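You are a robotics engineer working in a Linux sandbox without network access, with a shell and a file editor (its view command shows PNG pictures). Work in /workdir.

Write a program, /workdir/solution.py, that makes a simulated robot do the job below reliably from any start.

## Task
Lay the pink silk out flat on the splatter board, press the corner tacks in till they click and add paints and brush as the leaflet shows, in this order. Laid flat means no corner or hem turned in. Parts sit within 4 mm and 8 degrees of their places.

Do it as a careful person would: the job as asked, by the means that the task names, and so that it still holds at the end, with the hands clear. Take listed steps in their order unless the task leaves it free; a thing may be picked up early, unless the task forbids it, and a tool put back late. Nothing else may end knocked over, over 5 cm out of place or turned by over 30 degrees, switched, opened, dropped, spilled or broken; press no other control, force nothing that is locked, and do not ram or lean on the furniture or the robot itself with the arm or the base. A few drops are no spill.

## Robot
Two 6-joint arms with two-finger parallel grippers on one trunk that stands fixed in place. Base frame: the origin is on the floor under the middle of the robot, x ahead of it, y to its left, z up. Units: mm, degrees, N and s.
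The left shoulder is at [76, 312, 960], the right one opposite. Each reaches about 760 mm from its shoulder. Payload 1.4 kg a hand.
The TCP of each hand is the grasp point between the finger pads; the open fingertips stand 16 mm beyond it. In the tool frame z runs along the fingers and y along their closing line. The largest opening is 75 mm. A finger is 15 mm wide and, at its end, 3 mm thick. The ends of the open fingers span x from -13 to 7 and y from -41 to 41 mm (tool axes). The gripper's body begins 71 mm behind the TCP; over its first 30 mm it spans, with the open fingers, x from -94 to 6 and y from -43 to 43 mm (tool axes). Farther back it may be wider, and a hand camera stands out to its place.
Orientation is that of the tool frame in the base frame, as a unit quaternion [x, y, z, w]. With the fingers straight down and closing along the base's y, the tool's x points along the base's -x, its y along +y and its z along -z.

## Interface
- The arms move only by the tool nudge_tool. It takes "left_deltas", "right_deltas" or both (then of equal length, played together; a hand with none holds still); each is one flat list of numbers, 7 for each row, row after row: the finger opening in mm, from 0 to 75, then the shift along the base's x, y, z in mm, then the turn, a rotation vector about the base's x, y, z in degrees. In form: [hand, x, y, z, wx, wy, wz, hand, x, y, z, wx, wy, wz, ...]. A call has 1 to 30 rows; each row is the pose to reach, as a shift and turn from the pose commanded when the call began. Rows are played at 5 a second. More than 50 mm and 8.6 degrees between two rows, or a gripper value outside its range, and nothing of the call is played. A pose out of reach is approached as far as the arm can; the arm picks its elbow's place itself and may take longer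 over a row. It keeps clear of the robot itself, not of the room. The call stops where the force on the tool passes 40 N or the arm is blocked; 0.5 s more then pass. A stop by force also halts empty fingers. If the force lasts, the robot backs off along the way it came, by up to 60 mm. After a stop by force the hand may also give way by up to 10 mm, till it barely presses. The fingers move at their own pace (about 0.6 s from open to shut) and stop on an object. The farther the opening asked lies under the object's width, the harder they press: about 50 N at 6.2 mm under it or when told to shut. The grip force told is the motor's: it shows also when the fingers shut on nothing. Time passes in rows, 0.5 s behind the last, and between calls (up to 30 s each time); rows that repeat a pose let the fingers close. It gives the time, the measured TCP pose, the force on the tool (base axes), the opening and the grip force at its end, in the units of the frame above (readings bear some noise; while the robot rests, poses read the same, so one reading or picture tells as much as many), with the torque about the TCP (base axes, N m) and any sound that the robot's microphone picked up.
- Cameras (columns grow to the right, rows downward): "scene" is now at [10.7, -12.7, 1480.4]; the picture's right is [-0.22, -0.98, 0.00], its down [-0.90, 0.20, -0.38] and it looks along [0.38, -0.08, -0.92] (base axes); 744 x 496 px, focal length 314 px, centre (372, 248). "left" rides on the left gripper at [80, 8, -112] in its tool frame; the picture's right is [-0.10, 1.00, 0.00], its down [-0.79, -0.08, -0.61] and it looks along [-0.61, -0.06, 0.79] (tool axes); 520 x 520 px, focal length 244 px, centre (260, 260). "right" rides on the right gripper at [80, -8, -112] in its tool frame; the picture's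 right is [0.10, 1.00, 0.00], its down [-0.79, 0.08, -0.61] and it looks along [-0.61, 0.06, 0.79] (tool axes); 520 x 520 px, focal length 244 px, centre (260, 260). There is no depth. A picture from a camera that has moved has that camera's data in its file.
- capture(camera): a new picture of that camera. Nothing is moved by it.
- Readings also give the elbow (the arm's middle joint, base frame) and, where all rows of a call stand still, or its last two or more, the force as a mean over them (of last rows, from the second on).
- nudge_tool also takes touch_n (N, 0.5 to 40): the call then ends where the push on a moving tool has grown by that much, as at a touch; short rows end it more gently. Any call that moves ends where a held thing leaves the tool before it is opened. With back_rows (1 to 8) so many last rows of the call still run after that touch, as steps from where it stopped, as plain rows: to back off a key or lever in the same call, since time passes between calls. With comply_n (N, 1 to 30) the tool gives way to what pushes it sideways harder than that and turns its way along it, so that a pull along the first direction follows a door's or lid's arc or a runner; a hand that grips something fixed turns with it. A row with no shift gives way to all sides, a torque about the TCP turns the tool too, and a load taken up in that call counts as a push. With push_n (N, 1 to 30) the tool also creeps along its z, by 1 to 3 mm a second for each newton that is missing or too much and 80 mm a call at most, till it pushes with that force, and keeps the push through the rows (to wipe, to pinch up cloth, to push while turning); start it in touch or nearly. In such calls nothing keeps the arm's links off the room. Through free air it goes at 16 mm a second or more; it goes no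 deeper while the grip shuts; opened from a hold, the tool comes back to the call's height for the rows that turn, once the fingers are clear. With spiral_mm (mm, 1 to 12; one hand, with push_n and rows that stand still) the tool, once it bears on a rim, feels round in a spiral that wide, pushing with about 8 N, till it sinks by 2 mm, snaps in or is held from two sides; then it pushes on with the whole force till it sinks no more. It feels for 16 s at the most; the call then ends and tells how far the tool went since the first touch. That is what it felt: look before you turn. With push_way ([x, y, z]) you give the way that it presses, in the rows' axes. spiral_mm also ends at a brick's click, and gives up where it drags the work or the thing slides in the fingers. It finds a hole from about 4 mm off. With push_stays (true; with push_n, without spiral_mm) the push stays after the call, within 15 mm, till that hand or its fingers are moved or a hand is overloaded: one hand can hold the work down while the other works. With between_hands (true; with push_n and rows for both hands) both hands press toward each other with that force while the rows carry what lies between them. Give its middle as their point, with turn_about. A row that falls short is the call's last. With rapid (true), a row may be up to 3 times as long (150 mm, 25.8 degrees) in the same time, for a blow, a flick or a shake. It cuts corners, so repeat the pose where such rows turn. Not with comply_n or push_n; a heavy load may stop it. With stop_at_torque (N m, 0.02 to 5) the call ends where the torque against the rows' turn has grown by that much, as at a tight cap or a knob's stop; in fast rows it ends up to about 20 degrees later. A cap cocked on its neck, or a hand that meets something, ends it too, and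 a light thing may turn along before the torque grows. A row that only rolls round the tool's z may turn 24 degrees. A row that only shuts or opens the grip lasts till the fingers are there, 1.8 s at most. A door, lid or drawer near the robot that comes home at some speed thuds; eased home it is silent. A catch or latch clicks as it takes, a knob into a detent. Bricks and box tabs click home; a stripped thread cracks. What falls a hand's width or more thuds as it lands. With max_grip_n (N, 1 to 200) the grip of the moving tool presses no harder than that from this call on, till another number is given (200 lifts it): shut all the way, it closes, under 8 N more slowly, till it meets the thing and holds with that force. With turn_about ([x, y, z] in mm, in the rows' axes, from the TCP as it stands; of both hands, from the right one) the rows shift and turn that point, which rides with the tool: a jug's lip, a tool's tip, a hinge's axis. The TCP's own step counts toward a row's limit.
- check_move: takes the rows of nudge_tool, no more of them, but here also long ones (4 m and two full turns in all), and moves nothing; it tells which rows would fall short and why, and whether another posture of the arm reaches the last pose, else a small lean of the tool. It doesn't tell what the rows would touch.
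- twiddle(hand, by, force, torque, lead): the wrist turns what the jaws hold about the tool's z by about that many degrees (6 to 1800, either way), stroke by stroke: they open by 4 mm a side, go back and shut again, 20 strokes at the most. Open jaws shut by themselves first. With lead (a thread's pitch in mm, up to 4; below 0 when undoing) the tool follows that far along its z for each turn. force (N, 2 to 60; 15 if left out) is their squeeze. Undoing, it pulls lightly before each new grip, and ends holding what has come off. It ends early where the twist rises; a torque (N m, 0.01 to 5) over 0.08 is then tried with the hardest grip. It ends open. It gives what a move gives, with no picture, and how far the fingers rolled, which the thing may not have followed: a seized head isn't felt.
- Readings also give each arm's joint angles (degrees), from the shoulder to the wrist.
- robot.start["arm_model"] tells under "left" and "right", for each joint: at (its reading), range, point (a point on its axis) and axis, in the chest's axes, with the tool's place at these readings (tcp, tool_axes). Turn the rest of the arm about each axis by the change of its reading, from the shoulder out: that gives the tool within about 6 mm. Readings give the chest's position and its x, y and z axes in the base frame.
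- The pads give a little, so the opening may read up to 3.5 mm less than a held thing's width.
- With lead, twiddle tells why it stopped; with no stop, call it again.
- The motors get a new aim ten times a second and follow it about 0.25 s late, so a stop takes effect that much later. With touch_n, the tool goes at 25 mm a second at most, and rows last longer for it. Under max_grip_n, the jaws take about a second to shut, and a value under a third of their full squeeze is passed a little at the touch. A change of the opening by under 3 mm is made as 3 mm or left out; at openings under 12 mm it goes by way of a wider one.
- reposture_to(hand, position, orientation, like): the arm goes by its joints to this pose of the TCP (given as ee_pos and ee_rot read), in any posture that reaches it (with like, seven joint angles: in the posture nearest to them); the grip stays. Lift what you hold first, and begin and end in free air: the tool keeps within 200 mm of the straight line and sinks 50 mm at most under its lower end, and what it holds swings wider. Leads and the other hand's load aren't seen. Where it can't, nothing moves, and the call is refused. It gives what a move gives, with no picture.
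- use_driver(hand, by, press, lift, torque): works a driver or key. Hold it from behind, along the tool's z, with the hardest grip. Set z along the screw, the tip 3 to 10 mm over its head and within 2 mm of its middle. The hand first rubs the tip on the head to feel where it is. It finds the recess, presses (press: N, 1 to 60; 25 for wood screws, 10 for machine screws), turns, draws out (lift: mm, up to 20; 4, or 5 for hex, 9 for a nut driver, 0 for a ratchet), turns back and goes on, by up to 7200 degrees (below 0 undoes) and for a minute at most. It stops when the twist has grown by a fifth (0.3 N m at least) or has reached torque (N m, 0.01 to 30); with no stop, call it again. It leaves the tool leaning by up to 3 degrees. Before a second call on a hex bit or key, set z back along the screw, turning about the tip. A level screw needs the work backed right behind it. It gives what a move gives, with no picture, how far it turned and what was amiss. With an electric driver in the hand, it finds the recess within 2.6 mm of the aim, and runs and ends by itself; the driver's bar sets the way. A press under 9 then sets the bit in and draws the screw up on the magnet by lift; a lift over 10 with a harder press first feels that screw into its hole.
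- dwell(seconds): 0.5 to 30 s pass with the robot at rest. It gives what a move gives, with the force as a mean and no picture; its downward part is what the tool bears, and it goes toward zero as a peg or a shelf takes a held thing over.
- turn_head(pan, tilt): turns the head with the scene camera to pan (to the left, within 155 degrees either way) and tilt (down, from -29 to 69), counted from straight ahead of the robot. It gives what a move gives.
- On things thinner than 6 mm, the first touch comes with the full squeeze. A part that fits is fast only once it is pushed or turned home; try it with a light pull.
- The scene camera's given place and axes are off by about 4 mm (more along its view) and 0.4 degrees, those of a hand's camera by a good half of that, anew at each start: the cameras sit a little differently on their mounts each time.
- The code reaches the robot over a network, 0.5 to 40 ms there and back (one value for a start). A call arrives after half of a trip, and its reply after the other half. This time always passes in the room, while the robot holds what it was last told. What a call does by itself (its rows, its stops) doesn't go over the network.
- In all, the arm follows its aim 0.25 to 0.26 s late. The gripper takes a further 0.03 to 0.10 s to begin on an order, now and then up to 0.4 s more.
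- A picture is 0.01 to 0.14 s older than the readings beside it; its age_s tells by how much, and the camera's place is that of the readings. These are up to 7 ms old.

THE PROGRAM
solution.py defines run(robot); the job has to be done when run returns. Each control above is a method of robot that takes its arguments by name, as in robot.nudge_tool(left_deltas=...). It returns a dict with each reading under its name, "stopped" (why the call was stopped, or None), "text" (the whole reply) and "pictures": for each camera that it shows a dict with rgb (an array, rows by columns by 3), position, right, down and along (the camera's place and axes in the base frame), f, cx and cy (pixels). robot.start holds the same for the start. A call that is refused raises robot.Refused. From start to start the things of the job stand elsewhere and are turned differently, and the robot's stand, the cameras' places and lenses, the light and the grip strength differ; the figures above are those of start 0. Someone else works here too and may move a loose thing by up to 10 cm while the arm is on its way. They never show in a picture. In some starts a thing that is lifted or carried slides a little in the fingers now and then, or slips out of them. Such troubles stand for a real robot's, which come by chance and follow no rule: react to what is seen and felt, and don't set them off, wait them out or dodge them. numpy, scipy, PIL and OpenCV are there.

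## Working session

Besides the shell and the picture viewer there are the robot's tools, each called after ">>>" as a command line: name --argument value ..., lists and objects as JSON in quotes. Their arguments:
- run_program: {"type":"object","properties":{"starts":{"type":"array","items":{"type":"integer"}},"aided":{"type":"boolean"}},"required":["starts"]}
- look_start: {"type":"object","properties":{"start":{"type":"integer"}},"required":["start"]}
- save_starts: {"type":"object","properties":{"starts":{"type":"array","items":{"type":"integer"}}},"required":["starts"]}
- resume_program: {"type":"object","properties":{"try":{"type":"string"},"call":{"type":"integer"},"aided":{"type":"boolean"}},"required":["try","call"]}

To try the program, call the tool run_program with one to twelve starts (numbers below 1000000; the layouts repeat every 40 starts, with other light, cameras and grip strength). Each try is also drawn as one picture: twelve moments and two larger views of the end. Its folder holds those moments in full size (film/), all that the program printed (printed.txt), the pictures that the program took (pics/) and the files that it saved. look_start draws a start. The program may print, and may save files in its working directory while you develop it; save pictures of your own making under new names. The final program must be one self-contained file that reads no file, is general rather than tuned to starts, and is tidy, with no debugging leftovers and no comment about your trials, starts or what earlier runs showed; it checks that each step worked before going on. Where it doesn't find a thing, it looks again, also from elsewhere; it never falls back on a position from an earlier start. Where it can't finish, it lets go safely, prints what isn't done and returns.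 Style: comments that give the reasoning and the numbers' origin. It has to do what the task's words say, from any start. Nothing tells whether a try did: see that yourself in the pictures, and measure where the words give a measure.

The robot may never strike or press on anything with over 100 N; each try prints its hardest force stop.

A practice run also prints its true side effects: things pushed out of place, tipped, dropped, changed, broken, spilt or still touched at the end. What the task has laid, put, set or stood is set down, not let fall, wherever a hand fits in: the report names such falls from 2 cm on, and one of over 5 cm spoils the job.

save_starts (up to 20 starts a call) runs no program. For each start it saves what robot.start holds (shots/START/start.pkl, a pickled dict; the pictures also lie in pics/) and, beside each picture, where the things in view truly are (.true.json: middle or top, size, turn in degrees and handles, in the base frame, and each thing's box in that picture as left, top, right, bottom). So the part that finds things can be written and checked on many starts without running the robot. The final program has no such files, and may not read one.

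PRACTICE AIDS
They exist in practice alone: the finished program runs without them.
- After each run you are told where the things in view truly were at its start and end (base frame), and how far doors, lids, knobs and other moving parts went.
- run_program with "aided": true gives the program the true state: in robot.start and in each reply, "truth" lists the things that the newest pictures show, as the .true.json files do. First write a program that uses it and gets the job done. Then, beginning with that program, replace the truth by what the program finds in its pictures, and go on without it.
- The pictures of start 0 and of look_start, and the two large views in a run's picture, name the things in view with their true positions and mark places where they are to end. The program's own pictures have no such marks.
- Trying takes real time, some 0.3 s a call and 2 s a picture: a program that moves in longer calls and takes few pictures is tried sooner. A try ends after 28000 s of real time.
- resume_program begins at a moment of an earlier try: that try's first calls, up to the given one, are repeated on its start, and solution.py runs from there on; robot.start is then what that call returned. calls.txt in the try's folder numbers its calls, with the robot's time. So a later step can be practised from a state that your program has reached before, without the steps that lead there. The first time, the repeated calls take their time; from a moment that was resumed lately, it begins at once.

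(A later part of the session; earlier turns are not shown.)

```bash
cd /workdir && cat dev/src/50_room.py
```

```text
# ---------------------------------------------------------------- the room

# Joint angles at which an arm waits: drawn in, high, and swung out of the head camera's way.
PARKED = {"left": vec(55, 0, 100, 75, 0, 0), "right": vec(-55, 0, 100, 75, 0, 0)}
# From this far up a hand comes down on a part; it clears the 40 mm pots, and the camera sees the whole part.
HOVER = 50.0
# The spot of the fingers' ends (tool frame) that touches first.
TIP = vec(4, 0, FINGERTIP)
# The fingers open this much wider than what they take.
GAPE = 19.0
# The leaflet stands 265 mm high on the table.
LEAFLET_TOP = 250.0
# The middle of what the hand leaves free in its camera's picture, in tool axes.
CLEAR_SIGHT = unit(vec(-0.25, 0, 1))
# What setting a part down and taking it again costs, on the scale of Room.costs, where an easy pose has 2.
REGRIP = 6.0
# The joint limits and the balls that stand for the hand have this margin (degrees, mm), to be used as a last resort.
MARGIN = 3.0
# How far each part sinks into its seat before it bears on it. A tack then goes 1 mm more as it clicks.
SEAT_DEPTH = {TACK: 10.5, POT: 10.5, BRUSH: 29.5}


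def joint_line(a, b):
    """Rows from a to b in joint space, eased at both ends and short enough for nudge_tool with friction added."""
    p, R = forward(np.linspace(a, b, 21))
    count = int(20 * max(norm(np.diff(p, axis=0)).max() / 38, norm(rotvec(R[1:] @ inverse(R[:-1]))).max() / 6.3)) + 1
    return a + np.outer(np.r_[np.arange(0.5, count), count] / count, b - a)


def grasps(part):
    """Ways to hold the part, as its poses in the tool frame, each with a cost.

    Leaning forward is cheaper than back, as the part then shows in front of the camera.
    """
    for height, depth, _, leans, cost in part.shape.holds:
        for lean in leans:
            axis = -vec(sin(lean), 0, cos(lean))
            yield part.at(depth * UP - height * axis, axis), cost + abs(lean - 10) / 40 + (lean < 0)


def holding(held, place, spins):
    """Hand poses, spun about the part's axis, that put the held part in this place."""
    R = frame_about(place.axis) @ rot("z", spins) @ frame_about(held.axis).T
    return place.foot - R @ held.foot, R


def nearest_hold(held, place, R):
    """Of those poses, the one that is turned least from R."""
    axis = R @ held.axis
    R = turn(unit(np.cross(axis, place.axis)) * angle_between(axis, place.axis)) @ R
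    return place.foot - R @ held.foot, R


class Room:
    """What stands where, and how the arms get about among it."""

    def __init__(self, arms):
        self.arms = arms
        middle, axes = sum(arm.base for arm in arms) / 2, arms[0].axes
        # The plate that both arms stand on, as the head's and the hands' cameras show it.
        self.plate = Solid(middle + axes @ (-60, 0, -130), (160, 428, 40), axes)
        self.fixtures = [Solid((0, 0, TABLE - 500), (2000, 2000, 500)),
                         Solid((0, (STRIP_END - BOARD_HALF) / 2, -50), (BOARD_HALF, (STRIP_END + BOARD_HALF) / 2, 50))]
        self.holder = Solid(HOLDER - HOLDER_HALF * UP, [HOLDER_HALF] * 3)
        self.block, self.rest, self.loose, self.placed = [], [], [], []
        self.bare = self.to_leaflet = None
        self.tried = []

    def chart(self, views):
        """Find the bare table, the leaflet and the tack block."""
        likeness, seen = WORK_AREA.layers(views, "table")
        on_table = WORK_AREA.points[..., 2] == TABLE
        bare = (blur((likeness * seen).max(0), 1) > 0.5) & on_table
        self.bare = WORK_AREA.depth(bare)
        # Behind the board, whatever hides a patch of table wider than two pots counts as the leaflet.
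        hidden = grow(shrink(~bare & (WORK_AREA.points[..., 0] > BOARD_HALF + 15), 13), 14)
        leaflet = np.any(blobs(hidden, 1500) + [~on_table & bare], 0)
        self.to_leaflet = cv2.distanceTransform(np.uint8(~leaflet), cv2.DIST_L2, 5).clip(0, 200) * WORK_AREA.step
        wood = shrink((WORK_AREA.votes(views, "wood", 18) > 0.4) & on_table, 2)
        for patch in blobs(wood, 400)[:1]:
            corners = WORK_AREA.place(cv2.boxPoints(cv2.minAreaRect(np.float32(pixels_of(grow(patch, 2))))))
            sides = np.diff(corners[:3, :2], axis=0)
            self.block = [Solid((*corners.mean(0)[:2], TABLE), (*norm(sides) / 2, 18), rot("z", bearing(sides[0])))]

    def note_rest(self, brush):
        """A brush that lies well off the table is on its rest, whose notches hold it 33 and 117 mm from its end."""
        if not self.rest and brush.centre[2] > ground(brush.centre) + 10:
            axes = rot("z", bearing(brush.axis))
            self.rest = [Solid((*(brush.foot + along * brush.axis)[:2], TABLE), half, axes)
                         for along, half in ((33, (6, 15, 15)), (117, (6, 15, 15)), (75, (50, 16, 4)))]

    def is_wedged(self, part):
        """Whether a tack sticks in the block's wood. In its holes, 28 mm off the middle each way, it stands loose."""
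        return any(abs(abs((part.foot - block.centre) @ block.axes)[:2] - 28).max() > 6
                   for block in self.block if part.axis[2] > 0.95 and block.distance(vec(*part.foot[:2], TABLE)) < -8)

    def nearer(self, part):
        return min(self.arms, key=lambda arm: norm(arm.base - part.centre))

    def other(self, arm):
        return self.arms[arm is self.arms[0]]

    def mask(self, view, own=None):
        """Tell the view what the robot itself hides, and what else may stand before a part."""
        uv = np.dstack(np.indices(view.free.shape)[::-1])
        top = self.plate.corners()[:, 2].max()
        hidden = (self.plate.distance(view.on_level(uv, top)) < 6) & (view.p[2] > top)
        rays = np.float32(view.rays(uv))
        for arm in self.arms:
            if arm is not own:
                (centres,), radii = arm.balls(arm.q[None], arm.width)
                for offset, radius in zip(np.float32(centres - view.p), radii + 2):
                    hidden |= rays @ offset > np.sqrt(max(offset @ offset - radius ** 2, 0))
        view.free[hidden] = 0
        view.solids = self.fixtures + [self.holder] + self.block

    def clearance(self, arm, q, opening, ignore=None, held=None, alone=False):
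        """At n joint readings: mm left to the table and board, and mm left to everything else.

        With `alone`, the other arm is left out, as it will make way.
        """
        centres, radii = arm.balls(q, opening)
        if held:
            p, R = arm.pose(q)
            along = held.foot + np.outer(np.linspace(0.1, 0.9, 7) * held.shape.length, held.axis)
            centres = np.concatenate([centres, p[:, None] + along @ inverse(R)], 1)
            radii = np.r_[radii, [held.shape.radius] * len(along)]
        below = np.min([(solid.distance(centres) - radii).min(1) for solid in self.fixtures], 0)
        pixels = np.clip(WORK_AREA.pixel(centres), 0, vec(*self.to_leaflet.shape[::-1]) - 1)
        gaps = [np.maximum(sample(self.to_leaflet, pixels), centres[..., 2] - LEAFLET_TOP)]
        middle = centres.mean((0, 1))
        extent = norm(centres - middle).max() + 100
        parts = [part.solid() for part in self.loose + self.placed if part is not ignore]
        gaps += [solid.distance(centres) for solid in [self.plate, self.holder] + self.block + self.rest + parts
                 if solid.distance(middle) < extent]
        other = self.other(arm)
        (others,), sizes = other.balls(other.q[None], other.width)
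        # Every fourth ball of its fingers is enough with 15 mm added.
        gaps += [norm(centres - centre) - size - 15 for k, (centre, size) in enumerate(zip(others, sizes))
                 if not alone and (size > 20 or k % 4 == 0) and norm(centre - middle) < extent]
        return below, np.minimum((np.min(gaps, 0) - radii).min(1), arm.guard_gap(q, opening))

    def route(self, arm, goal, ignore=None):
        """Joint rows to the goal: straight if that is clear, else by the shortest detour that is."""
        def vias(q):
            p, R = arm.pose(q)
            drawn_in = np.r_[q[0], PARKED[arm.name][1:5], q[5]]
            shifted = arm.joints(p + np.array([(0, 0, 50), (0, 0, 120), (70, 0, 40), (-70, 0, 40)]), R[None])
            return [q, *shifted[joint_room(shifted) > 0], *(q + share * (drawn_in - q) for share in (0.25, 0.5, 1))]

        def gap(path):
            return np.min(self.clearance(arm, path, max(arm.width, arm.opening), ignore, arm.held))

        # Moving fast, the hand strays by up to 10 mm; where an end of the way is tighter, that has to do.
        enough, best = min(18.0, gap(np.array([arm.q, goal])) - 2), (-np.inf, None)
        ways = [np.array([arm.q, a, b, goal]) for a in vias(arm.q) for b in vias(goal)]
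        for way in sorted(ways, key=lambda way: norm(np.diff(way, axis=0)).sum()):
            path = np.vstack([joint_line(a, b) for a, b in zip(way, way[1:]) if norm(a - b) > 0] + [goal])
            best = max(best, (gap(path), path), key=lambda entry: entry[0])
            if best[0] >= enough:
                break
        if best[0] < min(enough, 5):
            raise Trouble(f"no clear way for the {arm.name} arm")
        return best[1]

    def costs(self, arm, p, R, opening, ignore=None, alone=True):
        """How awkward each hand pose is, with the way down to it; infinite if it can't be had."""
        q = arm.joints(p + away(R) * vec(0, HOVER / 2, HOVER)[:, None, None], R)
        room = joint_room(q).min(0)
        cost, fits = np.full(len(p), np.inf), room > -MARGIN
        if fits.any():
            q = q[:, fits]
            gaps = np.reshape(self.clearance(arm, q.reshape(-1, 6), opening, ignore, alone=alone), (2, 3, -1)).min(1)
            left = np.vstack([room[fits], gaps]).T
            tight = ((12, 6, 30) / (np.maximum(left, 0) + (2, 2, 1))).sum(1) + 40 * np.maximum(1 - left.min(1), 0)
            twist = (q[0, :, 4] / 60) ** 2 + (q[0, :, 5] / 110) ** 2
            # With the elbow under 35 degrees, a millimetre outward swings it so far that the hand bobs up and down.
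            stretch = (np.maximum(45 - q[..., 2].min(0), 0) / 3) ** 2
            cost[fits] = np.where(left.min(1) > -MARGIN, tight + twist + stretch, np.inf)
        return cost

    def handiest(self, arm, spots, R=None, opening=0, alone=True):
        """Cost and axes of the least awkward way, of these or of all, to have the fingertips at the spots."""
        if R is None:
            R = tool(*grid(np.arange(-90, 91, 30) + bearing(spots[0] - arm.base), np.arange(5, 60, 9)).T)
        cost = sum(self.costs(arm, spot + 8 * UP - R @ TIP, R, opening, alone=alone) for spot in spots)
        # The more the fingers lean, the more they skid as they press.
        cost = cost + (angle_between(R[:, :, 2], -UP) / 20) ** 2
        return cost.min(), R[cost.argmin()]

    def best_pose(self, arm, held, place, ignore=None, ask=False):
        """The least awkward hand pose that has the held part in this place: cost, position, axes.

        With `ask` the hand is about to go there.
        """
        p, R = holding(held, place, np.arange(0, 360, 5 if ask else 10))
        cost = self.costs(arm, p, R, held.girth + GAPE, ignore)
        # The robot's guard is known only to within 5 mm, so it has the last word.
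        while ask and cost.min() < np.inf and not arm.allowed(p[cost.argmin()], R[cost.argmin()]):
            cost[cost.argmin()] = np.inf
        return cost.min(), p[cost.argmin()], R[cost.argmin()]

    def stopovers(self, part, arm):
        """Places where this arm could set the part down on its way, to change hands or grip."""
        spots = WORK_AREA.points[::4, ::4].reshape(-1, 3)
        # With its fingers straight down, a hand reaches the table from about 200 to 490 mm off its arm's base.
        spots = spots[abs(norm((spots - arm.base)[:, :2]) - 345) < 145]

        def roomiest(axis, count):
            place = part.resting(0 * UP, axis, TABLE)
            along = np.linspace(-0.5, 0.5, 9)
            points = spots[:, None] + np.outer(along * part.shape.length, axis)
            free = np.min([sample(self.bare, WORK_AREA.pixel(points))] +
                          [other.solid().distance(points + 20 * UP) for other in self.loose], 0) - part.shape.radius
            # Its middle needs room for the fingers, its ends only for themselves.
            free = np.where(free.min(1) > 5, (free + 60 * abs(along)).min(1), 0)
            for _ in range(count):
                if free.max() > 12:
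                    spot = spots[free.argmax()]
                    free[norm(spots - spot) < 70] = 0
                    yield place.at(place.foot + (*spot[:2], 0), axis)

        if part.shape is POT:
            return list(roomiest(UP, 8))
        if part.shape is BRUSH:
            return [place for way in range(0, 360, 30) for place in roomiest(heading(way), 2)]
        # A tack stands safely in an empty hole or leans on the table. One that has fallen over may
        # only get as far up as 55 degrees, from where it tips back onto its pin.
        holes = [part.at(hole - SEAT_DEPTH[TACK] * UP) for hole in HOLES.values()
                 if all(norm(hole - other.centre) > 45 for other in self.loose + self.placed)]
        tilt = TACK_TILTS[0] if part.axis[2] > 0.5 else 55
        return holes + [place for way in range(0, 360, 60)
                        for place in roomiest(sin(tilt) * heading(way) + cos(tilt) * UP, 3)]

    def plan(self, part, goal):
        """The least awkward way to get the part to the goal: its cost, and arm, grasp and end of its first leg."""
        def failures(arm, held):
            """What has been tried on this part in vain costs more each time, so that the next go is another."""
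            return sum(2 + 6 * (angle_between(held.axis, grasp.axis) < 17) for hand, grasp, centre in self.tried
                       if hand is arm and norm(centre - part.centre) < 25)

        arms, holds, handy = zip(*[(arm, held, (cost + failures(arm, held)) / 2)
                                   for arm in self.arms for held, cost in grasps(part)])

        def rate(place, so_far, lift=0.0):
            place = place.at(place.foot + lift * UP, place.axis)
            return np.array([cost + self.best_pose(arm, held, place, part)[0] if cost < np.inf else cost
                             for arm, held, cost in zip(arms, holds, so_far)])

        take, put = rate(part, handy), rate(goal, handy)
        if self.is_wedged(part):
            # The nearer hand is better kept free to hold the block down.
            take += [3 * REGRIP * (arm is self.nearer(part)) for arm in arms]
        options = [(take + put, goal)]
        for hand in self.arms if (take + put).min() > 3 * REGRIP else []:
            own = np.where([arm is hand for arm in arms], take, np.inf)
            for stop in self.stopovers(part, hand) if own.min() < np.inf else []:
                # Leaning fingers meet the table just before the thin brush does, which is near enough to let it go.
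                first = rate(stop, own, 2.5 * (part.shape is BRUSH))
                if first.min() < np.inf:
                    # Where the goal is still out of reach from there, a further stopover may lead on.
                    options.append((first + REGRIP + min(rate(stop, put).min(), 200), stop))
        costs, place = min(options, key=lambda option: option[0].min())
        return costs.min(), arms[costs.argmin()], holds[costs.argmin()], place

    def viewpoints(self, arm, aim, distance, yaw=0, lean=10, roll=0):
        """Joint angles from which the hand's camera sees the aim; first those about as far off and turned as wished."""
        toward = bearing(aim - arm.base)
        choices = grid(np.arange(-90, 91, 15) + toward, np.arange(-34, 76, 8), np.arange(-60, 61, 30) + roll,
                       (0, 80, 160))
        R, farther = tool(*choices.T[:3]), choices[:, 3]
        sight = apply(R, CLEAR_SIGHT)
        q = arm.joints(aim - R @ arm.mount - (distance + farther)[:, None] * sight, R)
        cost = norm(rotvec(R @ tool(toward + yaw, lean, roll).T)) + 100 / (abs(joint_room(q)) + 1) + farther / 6
        # A line of sight that grazes the robot's plate loses the near side of the table behind it.
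        passing = self.plate.distance(aim - vec(110, 130, 150)[:, None, None] * sight).min(0)
        cost += 1.5 * np.maximum(70 - passing, 0)
        q = q[np.argsort(cost)]
        q = q[joint_room(q) > 2][:600]
        # Looking needs no tight spots.
        return q[np.min(self.clearance(arm, q, WIDE_OPEN), 0) > 35] if len(q) else q
```

```bash
cd /workdir && sed -n 459,490p runs/044_start515/calls.txt | cut -c1-220; ls runs/044_start515/pics | wc -l; cat dev/calls.py | head -40; cat dev/before.py
```

```text
459 695.0 s capture
460 699.6 s nudge_tool
461 702.2 s nudge_tool
462 702.3 s capture
463 704.8 s nudge_tool
464 704.8 s capture
465 714.1 s nudge_tool
466 714.1 s check_move
467 717.9 s nudge_tool
468 721.6 s nudge_tool
469 722.4 s nudge_tool
470 722.4 s capture
471 723.2 s nudge_tool
472 724.0 s nudge_tool
473 724.7 s nudge_tool
474 725.5 s nudge_tool
475 725.5 s capture
476 726.7 s nudge_tool
477 727.4 s nudge_tool
478 728.2 s nudge_tool
479 728.9 s nudge_tool
480 729.7 s nudge_tool
481 730.8 s nudge_tool
482 731.8 s nudge_tool
483 732.7 s nudge_tool
484 733.7 s nudge_tool
485 734.8 s nudge_tool
486 735.8 s nudge_tool
487 739.5 s nudge_tool
488 743.3 s nudge_tool
489 743.3 s capture
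490 748.7 s nudge_tool
456
"""calls.py run a b [hand] [thing]: compact list of calls"""
import sys,rec,numpy as np
run,a,b=sys.argv[1],int(sys.argv[2]),int(sys.argv[3]);hand=sys.argv[4] if len(sys.argv)>4 else 'left';thing=sys.argv[5] if len(sys.argv)>5 else 'tack'
B=rec.LAY[int(run.split('start')[-1])%40][0]
import pickle
f=open(f'/workdir/runs/{run}/replies.pkl','rb')
while 1:
    try:n,name,kw,r=pickle.load(f)
    except Exception:break
    if a<=n<=b and hand+'_ee_pos' in r:
        p=np.array(r[hand+'_ee_pos'])-B
        T=[t for t in r.get('truth',[]) if t['name'].endswith(thing)]
        t=min(T,key=lambda t:np.linalg.norm(t['centre']-B-p)) if T else None
        d=kw.get(hand+'_deltas')
        print(n,name[:5],f"{r['t']:.1f}",len(d)//7 if d else '',np.array(d[-7:]) if d else '',p,np.array(r[hand+'_ft_force']),r[hand+'_gripper_width'],t and (t['centre']-B,t['tilt']),'STOP' if r['stopped'] else '')
"""before.py run:n ... : the last 5 pictures before scene picture n, and that picture"""
import sys,glob,cv2,numpy as np
sys.path.insert(0,'/workdir/dev');import rec
A=[]
for a in sys.argv[2:]:
    d,n=a.split(':');P=sorted(glob.glob(f'/workdir/runs/{d}/pics/*.png'),key=lambda f:int(f.split('/')[-1].split('_')[0]))
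    s=[i for i,f in enumerate(P) if f'/{n}_' in f][0]
    for f in P[s-4:s+1]:
        im=cv2.imread(f)[...,::-1]
        im=(im[90:310,200:470] if 'scene' in f else im[20:420,60:460][::-1,::-1]).copy();im=cv2.resize(im,(int(290*im.shape[1]/im.shape[0]),290))
        cv2.putText(im,d[-3:]+' '+f.split('/')[-1][:-4],(4,18),0,.55,(255,0,0),2);A.append(im)
rec.sheet(sys.argv[1],A,5)
```

View /workdir/runs/044_start515/film.png

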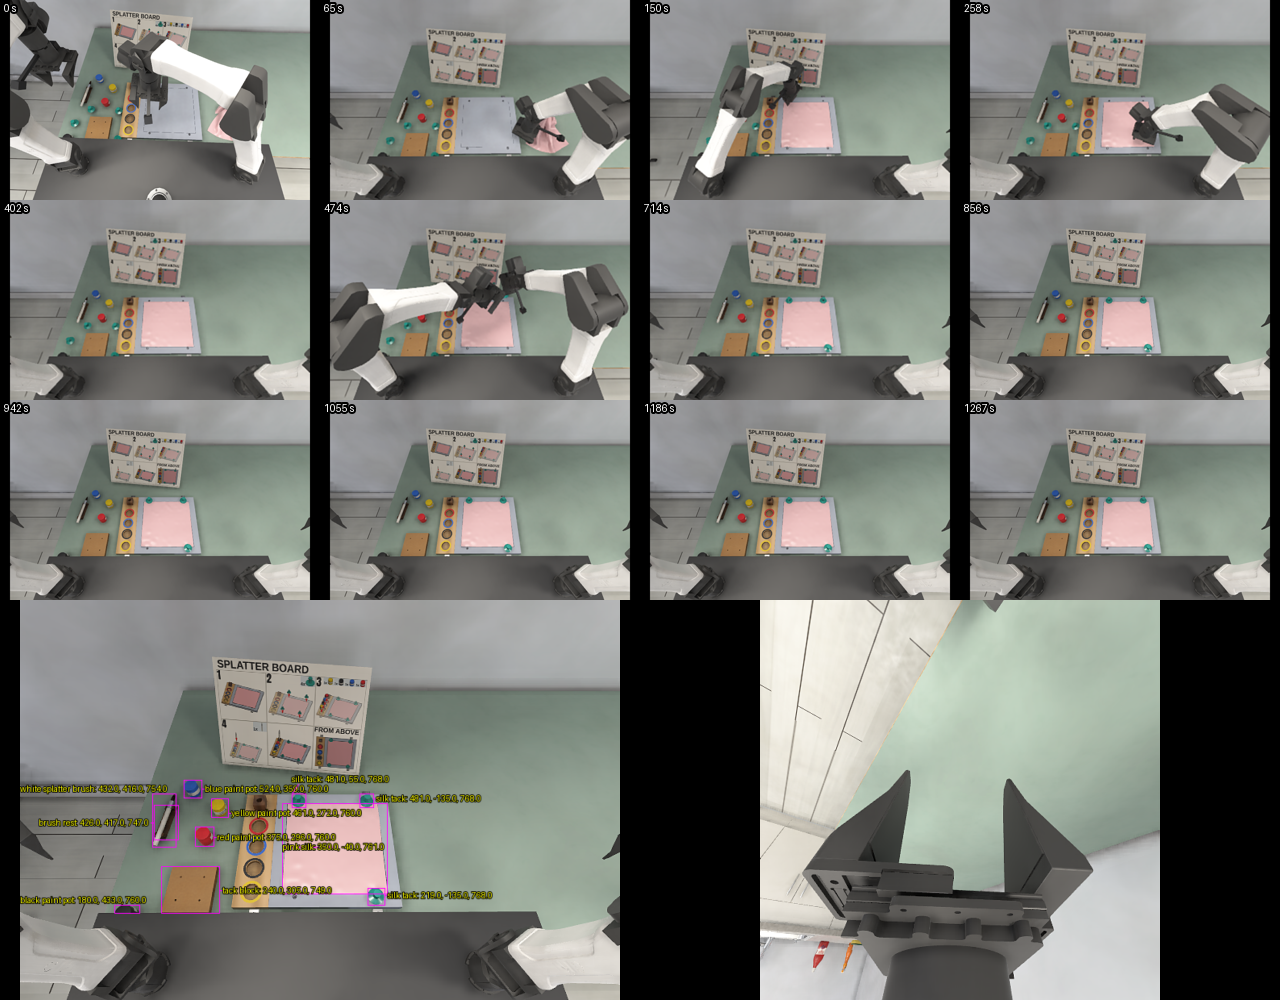

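```bash
cd /workdir/dev && python3 calls.py 044_start515 465 490 right tack; ls ../runs/044_start515/pics | grep png | sed -n 1,400p | tr '\n' ' ' | cut -c1-3500; cat pic.py; cat t_x.py; cat rec.py
```

```text
465 nudge 714.1   [-144.1 -467.4  239.8] [ 0.5 -0.4 -1.4] 75.0 (array([-131.,  -95.,    8.]), 0) 
467 nudge 717.9 16 [ 56.4 240.7 303.  -68.5   6.7   1.4  21.7] [  91.6 -167.   175.1] [-1.9  0.  -1.2] 56.0 (array([131., -95.,   8.]), 0) 
468 nudge 721.6 16 [  56.4 -249.6  388.  -120.    -0.6    5.3   19.8] [-152.9  220.1   59.9] [-0.1 -1.4  0.3] 56.0 (array([-166.,  244.,   -2.]), 44) 
469 nudge 722.4 1 [56.4  0.2  0.1 -2.3 -0.8 -0.1 -0.8] [-153.2  220.5   56.9] [-0.6 -3.2 -0.2] 56.0 (array([-166.,  244.,   -2.]), 44) 
471 nudge 723.2 1 [ 56.4  -1.7   1.7 -31.6  -0.1   0.5   0. ] [-154.   224.    27.4] [-0.8 -1.5  0.5] 56.0 (array([-166.,  244.,   -2.]), 44) 
472 nudge 724.0 1 [56.4  8.   3.8 12.7  1.3 -0.5 -0.7] [-150.2  226.9   33.3] [-1.4 -3.1 -0.1] 56.0 (array([-166.,  244.,   -2.]), 44) 
473 nudge 724.7 1 [56.4 -5.7 -2.9 -4.6 -0.4 -0.5  1.5] [-153.6  222.9   24.6] [ 1.6  1.3 -0.5] 56.0 (array([-166.,  244.,   -2.]), 44) 
474 nudge 725.5 1 [56.4  1.1  3.4  7.4  0.4 -0.2 -0.6] [-153.8  225.6   30.8] [ 0.1 -1.5 -0.6] 56.0 (array([-166.,  244.,   -2.]), 44) 
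476 nudge 726.7 3 [ 56.4   2.2  -5.2 -38.4  -1.5   0.9  -0.6] [-152.4  224.     8.1] [-0.9 -1.5  3.4] 56.0 (array([-166.,  244.,   -2.]), 44) 
477 nudge 727.4 1 [56.4  1.7  2.2  1.5  0.3 -0.3  0.7] [-152.6  224.2    8.1] [-1.7 -2.7  2.8] 56.0 (array([-166.,  244.,   -2.]), 44) 
478 nudge 728.2 1 [56.4  1.8  3.6 -0.3  0.7 -0.3 -0.6] [-152.6  224.9    8. ] [-0.5 -1.5  2.2] 56.1 (array([-166.,  244.,   -2.]), 44) 
479 nudge 728.9 1 [56.4  2.3  3.5 11.9  1.5 -0.9  0.5] [-152.1  225.3    8.6] [-0.1  0.1  0.3] 56.1 (array([-166.,  244.,   -2.]), 44) 
480 nudge 729.7 1 [56.4 -1.7  0.2 -4.2 -0.2 -0.1  0.3] [-152.9  225.4    8.5] [-1.4 -1.7  2.1] 56.1 (array([-166.,  244.,   -2.]), 44) 
481 nudge 730.8 1 [0. 0. 0. 0. 0. 0. 0.] [-155.8  222.7    9.1] [-0.1 -0.9  2.4] 22.6 (array([-176.,  237.,    0.]), 69) 
482 nudge 731.8 2 [ 0.  -3.7 -2.8  0.6 -0.7  0.7  0.2] [-157.3  222.8    9.3] [0.5 0.4 2.6] 22.6 (array([-176.,  237.,    0.]), 69) 
483 nudge 732.7 1 [41.6  0.   0.   0.   0.   0.   0. ] [-155.6  226.     8.8] [ 0.7 -0.1  1.3] 41.6 (array([-220.,  240.,   -6.]), 110) 
484 nudge 733.7 2 [41.6  0.5  4.   0.4  0.8 -0.6  0.2] [-156.1  226.7    8.9] [ 0.1 -0.1  2.2] 41.6 (array([131.,  95.,   8.]), 0) 
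485 nudge 734.8 3 [41.6  1.7  0.7 21.5  0.3 -0.2 -0.1] [-152.2  231.4   17.8] [-0.2 -0.2 -0.7] 41.5 (array([131.,  95.,   8.]), 0) 
486 nudge 735.8 2 [ 41.6  -2.  -15.1  32.1  -0.4   0.2  -0.2] [-153.3  220.9   54.2] [ 2.   4.4 -0.4] 41.5 (array([131.,  95.,   8.]), 0) 
487 nudge 739.5 16 [  41.6  236.8 -424.6  123.    -1.6   -5.2  -20.9] [  89.4 -203.2  178.9] [2.5 0.1 0.4] 41.5 (array([131., -95.,   8.]), 0) 
488 nudge 743.3 16 [  41.6 -237.4 -265.3   57.8   -5.4    0.6  -19.7] [-150.6 -472.3  238.4] [ 0.1 -0.6  1. ] 41.5 (array([-131.,  -95.,    8.]), 0) 
490 nudge 748.7 23 [ 75.   80.5 555.2 -90.7  26.7   3.8  75.9] [-71.6  81.9 153.5] [-1.5 -1.3 -0.1] 74.5 (array([-131.,  -95.,    8.]), 0) 
000_left.png 000_right.png 000_scene.png 005_scene.png 006_scene.png 008_left.png 011_left.png 013_left.png 015_left.png 018_left.png 020_left.png 025_right.png 027_right.png 030_right.png 032_right.png 035_right.png 037_right.png 040_scene.png 042_right.png 067_scene.png 070_left.png 086_scene.png 088_left.png 106_scene.png 108_left.png 123_scene.png 125_right.png 138_scene.png 140_right.png 154_scene.png 156_right.png 168_scene.png 170_right.png 183_scene.png 185_right.png 199_scene.png 201_left.png 216_scene.png 218_right.png 232_scene.png 234_right.png 247_scene.png 249_left.png 265_scene.png 267_left.png 284_scene.png 286_left.png 300_scene.png 301_scene.png 303_left.png 305_left.png 307_left.png 309_left.png 311_left.png 314_scene.png 316_left.png 318_left.png 326_right.png 331_right.png 341_left.png 342_right.png 343_left.png 345_right.png 346_left.png 364_right.png 365_left.png 369_left.png 371_left.png 375_left.png 380_left.png 390_right.png 391_left.png 392_right.png 394_left.png 395_right.png 409_left.png 410_right.png 414_left.png 416_left.png 419_left.png 426_scene.png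 429_right.png 431_right.png 433_right.png 435_right.png 438_left.png 440_left.png 442_left.png 444_left.png 447_left.png 449_left.png 451_left.png 453_scene.png 455_left.png 457_left.png 461_left.png 466_left.png 479_right.png 480_left.png 481_right.png 483_left.png 484_right.png 501_left.png 502_right.png 505_left.png 507_left.png 514_right.png 519_right.png 533_scene.png 535_right.png 537_right.png 539_right.png 541_right.png 544_left.png 546_left.png 548_left.png 550_left.png 552_left.png 554_left.png 556_left.png 559_scene.png 561_left.png 563_left.png 570_scene.png 572_right.png 574_right.png 576_right.png 578_right.png 581_left.png 583_left.png 585_left.png 587_left.png 589_left.png 591_left.png 593_left.png 596_scene.png 598_left.png 600_left.png 607_scene.png 610_right.png 612_right.png 614_right.png 616_right.png 619_left.png 621_left.png 623_left.png 625_left.png 627_left.png 630_left.png 632_left.png 635_scene.png 637_left.png 639_left.png 646_scene.png 648_right.png 650_right.png 652_right.png 654_right.png 657_left.png 659_left.png 661_left.png 663_left.png 665_left.png 667_left.png 669_left.png 671_scene.png 673_left.png 675_left.png 682_scene.png 684_right.png 686_right.png 688_right.png 690_right.png 693_left.png 695_left.png 697_left.png 699_left.png 701_left.png 703_left.png 705_left.png 707_scene.png 709_left.png 711_left.png 718_scene.png 721_right.png 723_right.png 725_right.png 727_right.png 730_left.png 732_left.png 734_left.png 736_left.png 738_left.png 740_left.png 742_left.png 744_scene.png 746_left.png 748_left.png 755_scene.png 757_right.png 759_right.png 761_right.png 763_right.png 766_left.png 768_left.png 770_left.png 772_left.png 774_left.png 776_left.png 778_left.png 780_scene.png 782_left.png 784_left.png 791_scene.png 793_right.png 795_right.png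 797_right.png 799_right.png 802_left.png 804_left.png 806_left.png 808_left.png 810_left.png 812_left.png 814_left.png 816_scene.png 818_left.png 820_left.png 
#!/usr/bin/env python3
"""pic.py out run cols scale n[:x0,y0,x1,y1] ... : pictures by call number (hand ones turned upright); n may be a-b; 'S:crop' sets the scene crop; 'only=cam'"""
import sys,cv2,numpy as np,glob
sys.path.insert(0,'/workdir/dev');import rec
out,run,cols,sc=sys.argv[1],sys.argv[2],int(sys.argv[3]),float(sys.argv[4])
def load(run):return {r[0]:r[3]['pictures'] for r in rec.load(glob.glob(f'/workdir/runs/{run}')[0]+'/replies.pkl') if r[1]=='capture'}
P=load(run);ims=[];S=(290,140,550,400);only=None
for a in sys.argv[5:]:
    if a.startswith('run='):P=load(a[4:]);continue
    if a.startswith('only='):only=a[5:];continue
    n,*c=a.split(':');c=tuple(map(int,c[0].split(','))) if c else None
    if n=='S':S=c;continue
    ns=[int(n)] if '-' not in n else range(int(n.split('-')[0]),int(n.split('-')[1])+1)
    for n in ns:
        if n not in P:continue
        (cam,p),=P[n].items();im=np.asarray(p['rgb'])[...,::-1];k=sc
        if only and cam not in only:continue
        if cam=='scene':cc=c or S;k=sc*(1 if c else 520/(S[2]-S[0]))
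        else:im=im[::-1,::-1];cc=c
        if cc:im=im[cc[1]:cc[3],cc[0]:cc[2]]
        im=cv2.resize(im,None,fx=k,fy=k,interpolation=cv2.INTER_CUBIC if k>1 else cv2.INTER_AREA)
        cv2.putText(im,f'{n}{cam[0]}',(3,12),0,.45,(0,0,255),1);ims.append(im)
h=max(i.shape[0] for i in ims);w=max(i.shape[1] for i in ims)
m=np.zeros(((len(ims)+cols-1)//cols*h,cols*w,3),np.uint8)
for k,i in enumerate(ims): m[k//cols*h:k//cols*h+i.shape[0],k%cols*w:k%cols*w+i.shape[1]]=i
cv2.imwrite('/workdir/v/'+out+'.png',m)
import rec,sol,cv2,pickle
from sol import *
def some(d,ns):
    rep={}
    f=open(d+'/replies.pkl','rb')
    while 1:
        try:r=pickle.load(f)
        except Exception:break
        if r[0] in ns:rep[r[0]]=r[3]
        if r[0]>max(ns):break
    o={}
    for x in rec.load(d+'/views.pkl'):
        if x['n'] in rep:
            v=sol.View(rep[x['n']]['pictures'][x['cam']],x['p'],x['R']);v.free=np.unpackbits(x['free'])[:v.free.size].reshape(v.free.shape).astype('f4');v.x=x;v.gain=x.get('gain',v.gain);v.n=x['n'];v.solids=rec.solids(int(d.split('start')[-1].split('_')[0]));o[x['n']]=v
    return o
if __name__=='__main__':
  ims=[]
  for d,ns in (('034_start60',[82,137]),('034_start61',[406])):
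    for n,v in some('../runs/'+d,ns).items():
        s=Silk([v]);print(n,v.gain,s.miss,s.lacks,s.shortfalls.ravel())
        w=rec.zoom(v,0*UP,190,600);ims.append(w.rgb.copy())
        for u in w.project(s.outline):cv2.circle(w.rgb,tuple(np.round(u).astype(int)),0,(0,0,255),-1)
        ims.append(w.rgb)
  rec.sheet('a',ims[::2]+ims[1::2],3)
"""Recorder for practice runs: wraps the robot, logs to out.txt, pickles views."""
import sys,pickle,time,traceback,numpy as np
np.set_printoptions(precision=1,suppress=True,linewidth=200)
import sol
class Rec:
    def __init__(s,robot):
        s._r=robot;s.start=robot.start;s.Refused=robot.Refused;s.n=0;s.truth=robot.start.get('truth');s.f=open('replies.pkl','wb');s.t=0
        pickle.dump((0,'start',{},robot.start),s.f)
    def __getattr__(s,name):
        def f(**kw):
            s.n+=1
            r=getattr(s._r,name)(**kw);s.truth=r.get('truth',s.truth);s.t=r.get('t',s.t)
            pickle.dump((s.n,name,kw,r),s.f);s.f.flush()
            if name!='check_move':
                odd=[l for l in r['text'].split('\n') if not l.startswith(('stops so far','t:','left_','right_','chest','head','taken','left joints','right joints'))]
                if odd or r['stopped']: print(f'  [{s.n}]',r['stopped'],'|'.join(odd)[:260])
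            return r
        return f
def tsilk():
    s=[t for t in R.truth or [] if t['name']=='pink silk']
    return f"T{(np.array(s[0]['own_corners'])-R.B).round().astype(int).tolist()} {s[0]['lies_open']} top{s[0]['top_z']-760:.0f}".replace(', ',' ') if s else ''
def fmt(x):
    if isinstance(x,sol.Assembly):snap(x);return ''
    if isinstance(x,sol.Silk):
        m=x.miss
        if m<15:return f"lack {x.lacks[:2]} short {x.shortfalls.ravel()} miss {m:.1f} "+tsilk()
        return f'lack {x.lacks[:2].round()} '+tsilk()
    if isinstance(x,sol.Part):
        s=f'<{x.name} {x.centre} tilt {sol.angle_between(x.axis,sol.UP):.0f}@{sol.bearing(x.axis):.0f} q{x.quality:.2f}'
        T=[t for t in R.truth or [] if x.name.split()[-1]==t['name'].split()[-1] and (x.shape is not sol.POT or x.colour in t['name'])]
        if T:
            t=min(T,key=lambda t:sol.norm(t['centre']-R.B-x.centre));s+=f" err {x.centre-(t['centre']-R.B)} t{t['tilt']}"
        return s+'>'
    return round(float(x),2) if isinstance(x,(float,np.floating)) else x
def start(robot):
    global R
    sys.stdout=open('out.txt','w',buffering=1);R=Rec(robot)
    import os
    R.k=int(os.getcwd().split('start')[-1].split('_')[0]);R.B=LAY[R.k%40][0]
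    sol.log=lambda *a:print(f'[{R.n} {R.t:.0f}s]',*[fmt(x) for x in a])
    init=sol.Robot.__init__
    def ini(s,r):init(s,r);R.rob=s
    sol.Robot.__init__=ini
    def show(t,*arms):
        for a in arms:R.capture(camera=a.name)
        R.capture(camera='scene');sol.log(t,tsilk(),*[a.force for a in arms])
    sol.show=show
    ov=sol.Robot.overview
    def o(s):
        v=ov(s);v.n=R.n;pickle.dump(dict(n=R.n,cam='scene',p=v.p,R=v.R,free=np.packbits(v.free>0),gain=v.gain,truth=R.truth),vf);vf.flush();return v
    sol.Robot.overview=o
    vf=open('views.pkl','wb');look=sol.Arm.look
    def lk(s,*a,**k):
        n=len(s.sightings);v=look(s,*a,**k);v.n=R.n
        pickle.dump(dict(n=R.n,cam=s.name,p=v.p,R=v.R,free=np.packbits(v.free>0),tcp=s.pose(),width=s.width,board=len(s.sightings)>n,local=s.local,gain=v.gain,held=s.held and (s.held.foot,s.held.axis),truth=R.truth),vf);vf.flush();return v
    sol.Arm.look=lk
    return R
sol.Shape.__reduce__=lambda s:{id(sol.TACK):'TACK',id(sol.POT):'POT',id(sol.BRUSH):'BRUSH'}[id(s)]
sol.Link.__getstate__=lambda s:dict(s.__dict__,robot=None)
def snap(o):
    pickle.dump(o,open(f'snap{R.n}.pkl','wb'))
def restore(run,n,robot=None):
    o=pickle.load(open(f'/workdir/runs/{run}/snap{n}.pkl','rb'))
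    if robot:o.robot.link.robot=robot;robot.n=n
    return o
def load(f):
    f=open(f,'rb');o=[]
    while 1:
        try:o.append(pickle.load(f))
        except Exception: return o
def views(d):
    rep={r[0]:r[3] for r in load(d+'/replies.pkl')};o={}
    for x in load(d+'/views.pkl'):
        v=sol.View(rep[x['n']]['pictures'][x['cam']],x['p'],x['R']);v.free=np.unpackbits(x['free'])[:v.free.size].reshape(v.free.shape).astype('f4');v.x=x;v.gain=x.get('gain',v.gain);v.n=x['n'];v.solids=solids(int(d.split('start')[-1].split('_')[0]));o[x['n']]=v
    return o
def old():
    o={}
    for k,(rgb,f,c,p,R,free,b) in pickle.load(open('/workdir/dev/old_views.pkl','rb')).items():
        v=sol.View(dict(rgb=rgb,f=f,cx=c[0],cy=c[1]),p,R);v.free=np.unpackbits(free)[:v.free.size].reshape(v.free.shape).astype('f4');v.board=b;o[k]=v
    return o
LAY=pickle.load(open('/workdir/dev/layouts.pkl','rb'))
def zoom(v,c,mm=35,px=380):
    """virtual camera looking at c, up is up; returns View"""
    import cv2
    z=sol.unit(c-v.p);x=sol.unit(np.cross(z,sol.UP));d=sol.norm(c-v.p)
    w=sol.View(dict(rgb=np.zeros((px,px,3),'u1'),f=px/2/mm*d,cx=px/2,cy=px/2),v.p,np.column_stack([x,np.cross(z,x),z]))
    uv=v.project(w.p+100*w.rays(sol.grid(range(px),range(px))[:,::-1])).reshape(px,px,2).astype('f4')
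    w.rgb=cv2.remap(v.rgb,uv[...,0],uv[...,1],cv2.INTER_CUBIC);return w
def sheet(name,ims,cols):
    import cv2
    h=max(i.shape[0] for i in ims);w=max(i.shape[1] for i in ims);m=np.zeros(((len(ims)+cols-1)//cols*h,min(cols,len(ims))*w,3),'u1')
    for k,i in enumerate(ims):m[k//cols*h:k//cols*h+i.shape[0],k%cols*w:k%cols*w+i.shape[1]]=i
    cv2.imwrite(f'/workdir/v/{name}.png',m[...,::-1])
def scenes(ks=range(40)):
    SV=pickle.load(open('/workdir/dev/scene_poses.pkl','rb'))
    for k in ks:
        v=sol.View(pickle.load(open(f'/workdir/shots/{k}/start.pkl','rb'))['pictures']['scene'],*SV[k][:2]);v.balance(None);v.solids=solids(k);yield k,v
def draw(v,part,mm=35,px=200,text=''):
    import cv2
    w=zoom(v,part.centre,mm,px)
    for u in w.project(part.contour(v)[0]):cv2.circle(w.rgb,tuple(np.round(u).astype(int)),0 if px<250 else 1,(255,0,255),-1)
    cv2.putText(w.rgb,text,(3,12),0,.4,(255,0,0));return w.rgb

def solids(k):
    B,T=LAY[k%40];t=[t for t in T if 'block' in t['name']][0];S=sol.Solid
    return [S((0,0,-520),(2000,2000,500)),S((0,42.6,-50),(154.8,197.4,50)),S((119,198,15),[15]*3),S(t['centre']-B,(55,55,9),sol.rot('z',t['yaw']))]
```

```bash
cd /workdir && cat dev/src/30_parts.py
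```

```text
# ---------------------------------------------------------- the small parts
# Tacks, pots and brush are all turned shapes. A part's place is that of its
# foot (the pin's point, the pot's bottom, the handle's end) with its axis.

class Shape:
    """Convex pieces, each a list of (radius, height) circles; `label` spans heights of another colour.

    The fingers always close across the axis. Each hold gives the height at which they do, how far past the TCP
    that point sits, the width there, the angles that they may make with the axis, and how poor a hold it is.
    """

    def __init__(self, pieces, length, holds, label=(0, 0)):
        circle = heading(np.arange(0, 360, 12))
        self.pieces = [np.vstack([r * circle + z * UP for r, z in piece]) for piece in pieces]
        self.points = np.vstack(self.pieces + [0 * UP])
        self.radius, self.length, self.holds, self.label = self.points[:, 0].max(), length, holds, label


ANY_LEAN = range(-135, 136, 5)
# A tack is held by its head, at angles that keep its disc off the fingers; by the disc only to set it up.
# The very ends of the fingers hold less well, but get at a part that lies low.
TACK = Shape([[(18.7, 13.3), (18.7, 14.9), (7, 18.5)], [(6.2, 17), (6.2, 35)], [(8.3, 35.3), (8.3, 39.2)]], 39,
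             [(37, 6, 16.6, range(-70, 116, 5), 0), (37, 11.5, 16.6, range(-80, 121, 10), 12),
              (14, 9, 37.4, ANY_LEAN[::2], 15), (14, 12, 37.4, ANY_LEAN[::2], 25)])
TACK_TILTS = (35, 113)
# Taken by its very lid, a far pot lets the hand lean out farthest before the camera meets the table.
POT = Shape([[(17.5, 0.5), (18, 40)]], 40,
            [(29, 4, 36, ANY_LEAN, 0), (31, 11, 36, ANY_LEAN, 0.7), (35, 11, 36, (58, 60, 62, 64), 3)], label=(5, 27))
# The brush is held between the notches of its rest, at angles that keep its ends off the palm.
BRUSH = Shape([[(5, 0), (6, 2), (6, 112), (4.7, 136)]], 162,
              [(height, 12, 12, [lean for lean in ANY_LEAN if abs(lean) > 40], 0) for height in (60, 75, 90)],
              label=(108, 140))


class Part:
    def __init__(self, shape, colour, foot, axis=UP):
        self.shape, self.colour, self.foot, self.axis = shape, colour, foot, axis
        self.quality = 0.0

    @property
    def name(self):
        return {TACK: "tack", POT: self.colour + " pot", BRUSH: "brush"}[self.shape]

    @property
    def centre(self):
        return self.foot + self.axis * self.shape.length / 2

    @property
    def stuck(self):
        return self.foot[2] < TABLE - 8

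    @property
    def girth(self):
        """For a part in the tool frame: its width between the fingers."""
        return min(self.shape.holds, key=lambda hold: norm(self.foot + hold[0] * self.axis - hold[1] * UP))[2]

    @property
    def pieces(self):
        return [self.foot + piece @ frame_about(self.axis).T for piece in self.shape.pieces]

    def at(self, foot, axis=UP):
        return Part(self.shape, self.colour, foot, axis)

    def moved(self, p, R):
        """From a frame with this pose into the outer one."""
        return self.at(p + R @ self.foot, R @ self.axis)

    def seen_from(self, p, R):
        return self.at((self.foot - p) @ R, self.axis @ R)

    def resting(self, centre, axis, level):
        """With its middle over this place and its lowest point on this level."""
        foot = centre - axis * self.shape.length / 2
        return self.at(vec(*foot[:2], level - (self.shape.points @ frame_about(axis)[2]).min()), axis)

    def solid(self):
        return Solid(self.centre, (self.shape.radius, self.shape.radius, self.shape.length / 2),
                     frame_about(self.axis), turned=True)

    def contour(self, view):
        """Points along the silhouette about 2 pixels apart, and their outward normals in the picture."""
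        pieces = [piece for piece in self.pieces if piece[:, 2].max() > TABLE] or self.pieces
        hulls, points, normals, owners = [], [], [], []
        for k, piece in enumerate(pieces):
            uv = np.clip(view.project(piece), -2e3, 2e3)
            order = cv2.convexHull(uv.astype(np.float32), returnPoints=False)[:, 0]
            after = np.roll(order, -1)
            edge = uv[after] - uv[order]
            normal = unit(edge[:, ::-1] * (1, -1))
            hulls.append((normal, (normal * uv[order]).sum(1)))
            run = np.r_[0, np.cumsum(norm(edge))]
            count = int(np.clip(run[-1] / 2, 12, 150))
            share, i = np.modf(np.interp((np.arange(count) + 0.5) * run[-1] / count, run, np.arange(len(run))))
            i = np.minimum(i.astype(int), len(order) - 1)
            points.append(piece[order[i]] + share[:, None] * (piece[after[i]] - piece[order[i]]))
            normals.append(normal[i])
            owners += [k] * count
        points, normals = np.vstack(points), np.vstack(normals)
        uv, height = view.project(points), (points - self.foot) @ self.axis
        keep = ((height <= self.shape.label[0]) | (height >= self.shape.label[1])) & ~view.screened(points)
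        for k, (normal, offset) in enumerate(hulls):
            keep &= (np.array(owners) == k) | ((uv @ normal.T - offset).max(1) > 0.5)
        return points[keep], normals[keep]

    def edges(self, view, reach):
        """Seek the silhouette within `reach` pixels: points, normals, offsets and how plain the edge is, 0 to 1."""
        points, normal = self.contour(view)
        steps = np.arange(-reach - 2, reach + 2.01, 0.5)
        path = view.project(points)[:, None] + steps[:, None] * normal[:, None]
        if not len(path):
            return points, normal, steps[:0], steps[:0]
        own, colour, free = (sample(image, path) for image in (view.likeness(self.colour), view.smooth, view.free))
        # The colour test picks the edge; the steepest change of colour places it, as that needs no threshold.
        plain = np.maximum(own[:, :-8] - own[:, 8:], 0)
        # Any contrast has to do where the colour is lost: an upright handle is in shade before a wall as pale as
        # itself, and a lid that is seen flat mirrors the room.
        flat = abs(unit(view.p - points) @ self.axis) < 0.45
        lost = flat & ((points - self.foot) @ self.axis > 39) & (self.shape is POT)
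        lost |= self.shape is BRUSH and self.axis[2] > 0.5
        plain = np.maximum(plain, 0.4 * ramp(norm(colour[:, :-8] - colour[:, 8:]), 5, 30) * lost[:, None])
        plain = plain * (np.minimum(free[:, :-8], free[:, 8:]) > 0.99)
        slope = norm(colour[:, 5:-3] - colour[:, 3:-5])
        steps, rows = steps[4:-4], np.arange(len(path))
        k = np.clip((np.minimum(plain, 0.5) * slope * (1 - 0.4 * (steps / reach) ** 2)).argmax(1), 1, len(steps) - 2)
        a, b, c = (slope[rows, k + d] for d in (-1, 0, 1))
        offset = steps[k] + 0.5 * np.clip(0.5 * (a - c) / np.minimum(a - 2 * b + c, -1e-6), -1, 1)
        seen = free[:, len(steps) // 2:][:, :9].min(1) > 0.99
        return points[seen], normal[seen], offset[seen], plain[rows, k][seen]

    def fit(self, views, sure, tilt, reaches=(8, 5, 3, 2)):
        """The part fitted to its silhouettes. `sure` (mm) and `tilt` (degrees) tell how far off this guess may be.

        Blur swells or shrinks a silhouette by up to a pixel, so each view has that as a further unknown.
        The result's quality is the share of the silhouette that shows where it should.
        """
        part, change = self.at(self.foot, self.axis), np.zeros(6 + len(views))
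        prior = np.diag(np.r_[np.broadcast_to(sure, 3), np.broadcast_to(tilt, 3), [0.5] * len(views)] ** -2.0)
        for reach in reaches:
            J, miss, plain = [], [], []
            for view, swell in zip(views, np.eye(len(views))):
                points, normal, offset, strength = part.edges(view, reach)
                nudged = view.project(points + 0.01 * np.eye(3)[:, None])
                slope = ((nudged - view.project(points)) * normal).sum(-1).T * 100
                J.append(np.hstack([slope, np.radians(np.cross(points - part.centre, slope)),
                                    np.tile(swell, (len(points), 1))]))
                miss, plain = np.r_[miss, offset], np.r_[plain, strength]
            if len(miss) < 12:
                break
            J, step = np.vstack(J), 0 * change
            for _ in range(5):
                weight = ramp(plain, 0.15, 0.5) / (1 + ((miss - J @ step) * 4 / reach) ** 2)
                step = np.linalg.solve(J.T * weight @ J + prior, J.T @ (weight * miss) - prior @ change)
            change[:6] += step[:6]
            axis = turn(step[3:6]) @ part.axis
            part = self.at(part.centre + step[:3] - axis * self.shape.length / 2, axis)
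            part.quality = np.mean((plain > 0.3) & (abs(miss - J @ step) < 1))
        return part

    def fit_at_rest(self, views, sure, reaches=(8, 5, 3, 2)):
        """The same for a part that rests on something: only a tack has much choice in its height and slant."""
        height, slant = (4, 8) if self.shape is TACK else (1.5, 0.5)
        return self.fit(views, (sure, sure, height), (slant, slant, 3 if self.shape is BRUSH else 20), reaches)

    def fit_in_hand(self, views):
        """The best fit for a held part, which may have slid down or swung round in the fingers."""
        tries = [self.at(self.foot - drop * UP, self.axis).fit(views, 3, 3, (6, 4, 2)) for drop in (0, 7, 14, 21)]
        tries += [self.fit(views, 1.5, 2, (4, 3, 2)), self.fit(views, 8, 15, (14, 10, 6, 3, 2))]
        # The farther it is to have moved, the better that has to explain the pictures.
        return max(tries, key=lambda part: 80 * part.quality - norm(part.centre - self.centre)
                   - angle_between(part.axis, self.axis))

    def fit_anyhow(self, views):
        """The best fit from all the ways in which a tack or a pot can lie about here."""
        # A tack stands on its pin, leans on pin and disc, or lies on disc and head; a pot stands or lies.
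        poses = [(UP, 0)] + [(sin(tilt) * heading(way) + cos(tilt) * UP, 0)
                             for tilt in (TACK_TILTS if self.shape is TACK else (90,)) for way in range(0, 360, 60)]
        # A tack may also be stuck in the table up to its neck. Of equal fits, the plainer pose wins.
        poses += [(UP, 22)] * (self.shape is TACK)
        tries = [self.resting(self.centre, axis, ground(self.centre) - sunk).fit_at_rest(views, 15, (8, 5, 2))
                 for axis, sunk in poses]
        best = max(tries, key=lambda part: part.quality + 0.1 * part.axis[2] - 0.2 * part.stuck)
        best = best.fit_at_rest(views, 5, (3, 2, 2))
        if self.shape is POT and ground(best.centre) == 0 and best.quality < 0.7:
            # On the rim of a well it may be cocked at any slant.
            cocked = [self.resting(self.centre, unit(heading(way) + UP), -8).fit(views, 10, 20, (10, 8, 5, 3, 2))
                      for way in range(0, 360, 60)]
            best = max(cocked + [best], key=lambda part: part.quality + 0.15 * (part is best))
        return best

    def seam(self, views):
        """How plainly the seam under a pot's lid shows, 31 mm up. Nothing else tells its two ends apart."""
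        axes, contrast = frame_about(self.axis), 0.0
        for view in views:
            facing = heading(bearing((view.p - self.centre) @ axes) + np.arange(-60, 61, 5))
            wall = self.foot + (17.7 * facing + np.arange(29.5, 33.1, 0.5)[:, None, None] * UP) @ axes.T
            contrast += np.percentile(np.ptp(sample(view.smooth, view.project(wall)), axis=0).sum(1), 30)
        return contrast


class Chart:
    """A map of the table and the board as seen from above."""

    def __init__(self, xs, ys, step):
        self.origin, self.step = vec(xs[0], ys[0]), step
        xs, ys = np.arange(*xs, step), np.arange(*ys, step)
        self.points = grid(xs, ys, [0]).reshape(len(xs), len(ys), 3)
        self.points[..., 2] = ground(self.points)

    def place(self, pixel):
        xy = self.origin + self.step * np.asarray(pixel, float)[..., ::-1]
        return np.concatenate([xy, ground(xy)[..., None]], -1)

    def pixel(self, place):
        return ((place[..., :2] - self.origin) / self.step)[..., ::-1]

    def layers(self, views, material, height=0.0):
        """For each view: how much each place at this height looks like the material, and whether it shows."""
        pixels = [view.project(self.points + height * UP) for view in views]
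        return (np.array([sample(view.likeness(material), uv) for view, uv in zip(views, pixels)]),
                np.array([sample(view.free, uv) > 0.99 for view, uv in zip(views, pixels)]))

    def votes(self, views, material, height):
        """How well the views agree on the material. What is really at another height, they see at different places."""
        likeness, seen = self.layers(views, material, height)
        return ((likeness * seen).sum(0) / (seen.sum(0) + 0.3)).astype(np.float32)

    def depth(self, mask):
        """How many mm each place lies inside the mask."""
        return cv2.distanceTransform(np.pad(mask, 1).astype(np.uint8), cv2.DIST_L2, 5)[1:-1, 1:-1] * self.step


# Where parts are sought: the board, and the table from its near edge to beside the leaflet.
WORK_AREA = Chart((-228, 400), (-300, 620), 3.0)
# Good fits reach a quality of 0.7 to 1; those to things that only look alike stay under this.
PLAIN = 0.45


def find_brush(views):
    """Scores and poses of white bars, as long as the handle, that lie on a darker ground."""
    guesses = []
    offsets = grid(np.arange(-27, 28), np.arange(-27, 28), [0]).reshape(55, 55, 3) * WORK_AREA.step
    for height in (6, 14):  # on the table, on its rest
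        votes = WORK_AREA.votes(views, "white", height)
        for way in range(0, 180, 6):
            along, across, _ = np.moveaxis(offsets @ rot("z", way), 2, 0)
            bars = [(abs(along) < 60) & (abs(across - side) < 5) for side in (0, -15, 15)]
            middle, *flanks = (cv2.filter2D(votes, -1, np.float32(bar / bar.sum())) for bar in bars)
            _, peak, _, pixel = cv2.minMaxLoc(middle - np.maximum(*flanks))
            guesses.append((peak, WORK_AREA.place(pixel) + height * UP, heading(way)))
    found = []
    for peak, middle, way in sorted(guesses, key=lambda guess: -guess[0])[:3]:
        for axis in (way, -way):
            brush = Part(BRUSH, "white", middle - 60 * axis, axis).fit_at_rest(views, 12, (8, 8, 5, 3, 2))
            # The dark bristles tell which end is which.
            bristles = brush.foot + np.outer(np.arange(140, 151, 2), brush.axis)
            light = [np.mean(sample(view.smooth, view.project(bristles)) / view.gain)
                     for view in views if view.sees(bristles).all()]
            if peak > 0.25 and light and np.median(light) < 125:
                found.append((peak + brush.quality - np.median(light) / 100, brush))
    return found


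def find_parts(views, shape, colour):
    """All parts of this kind that show, the plainest first."""
    if shape is BRUSH:
        found = find_brush(views)
    else:
        heights = (15, 24) if shape is TACK else (22, 36)
        votes = sum(WORK_AREA.votes(views, colour, height) for height in heights) / 2
        # Less their surroundings, spots of a part's size stand out from wide patches.
        votes, found = blur(votes, 3) - blur(votes, 9), []
        for _ in range(7 if shape is TACK else 4):
            _, peak, _, pixel = cv2.minMaxLoc(votes)
            if peak < (0.13 if shape is TACK else 0.2):
                break
            cv2.circle(votes, pixel, 10, 0, -1)
            part = Part(shape, colour, WORK_AREA.place(pixel)).fit_anyhow(views)
            found.append((peak + part.quality, part))
    kept = []
    for _, part in sorted(found, key=lambda entry: -entry[0]):
        if part.quality > PLAIN and all(norm(part.centre - other.centre) > 20 for other in kept):
            kept.append(part)
    return kept[:len(HOLES) if shape is TACK else 1]
```

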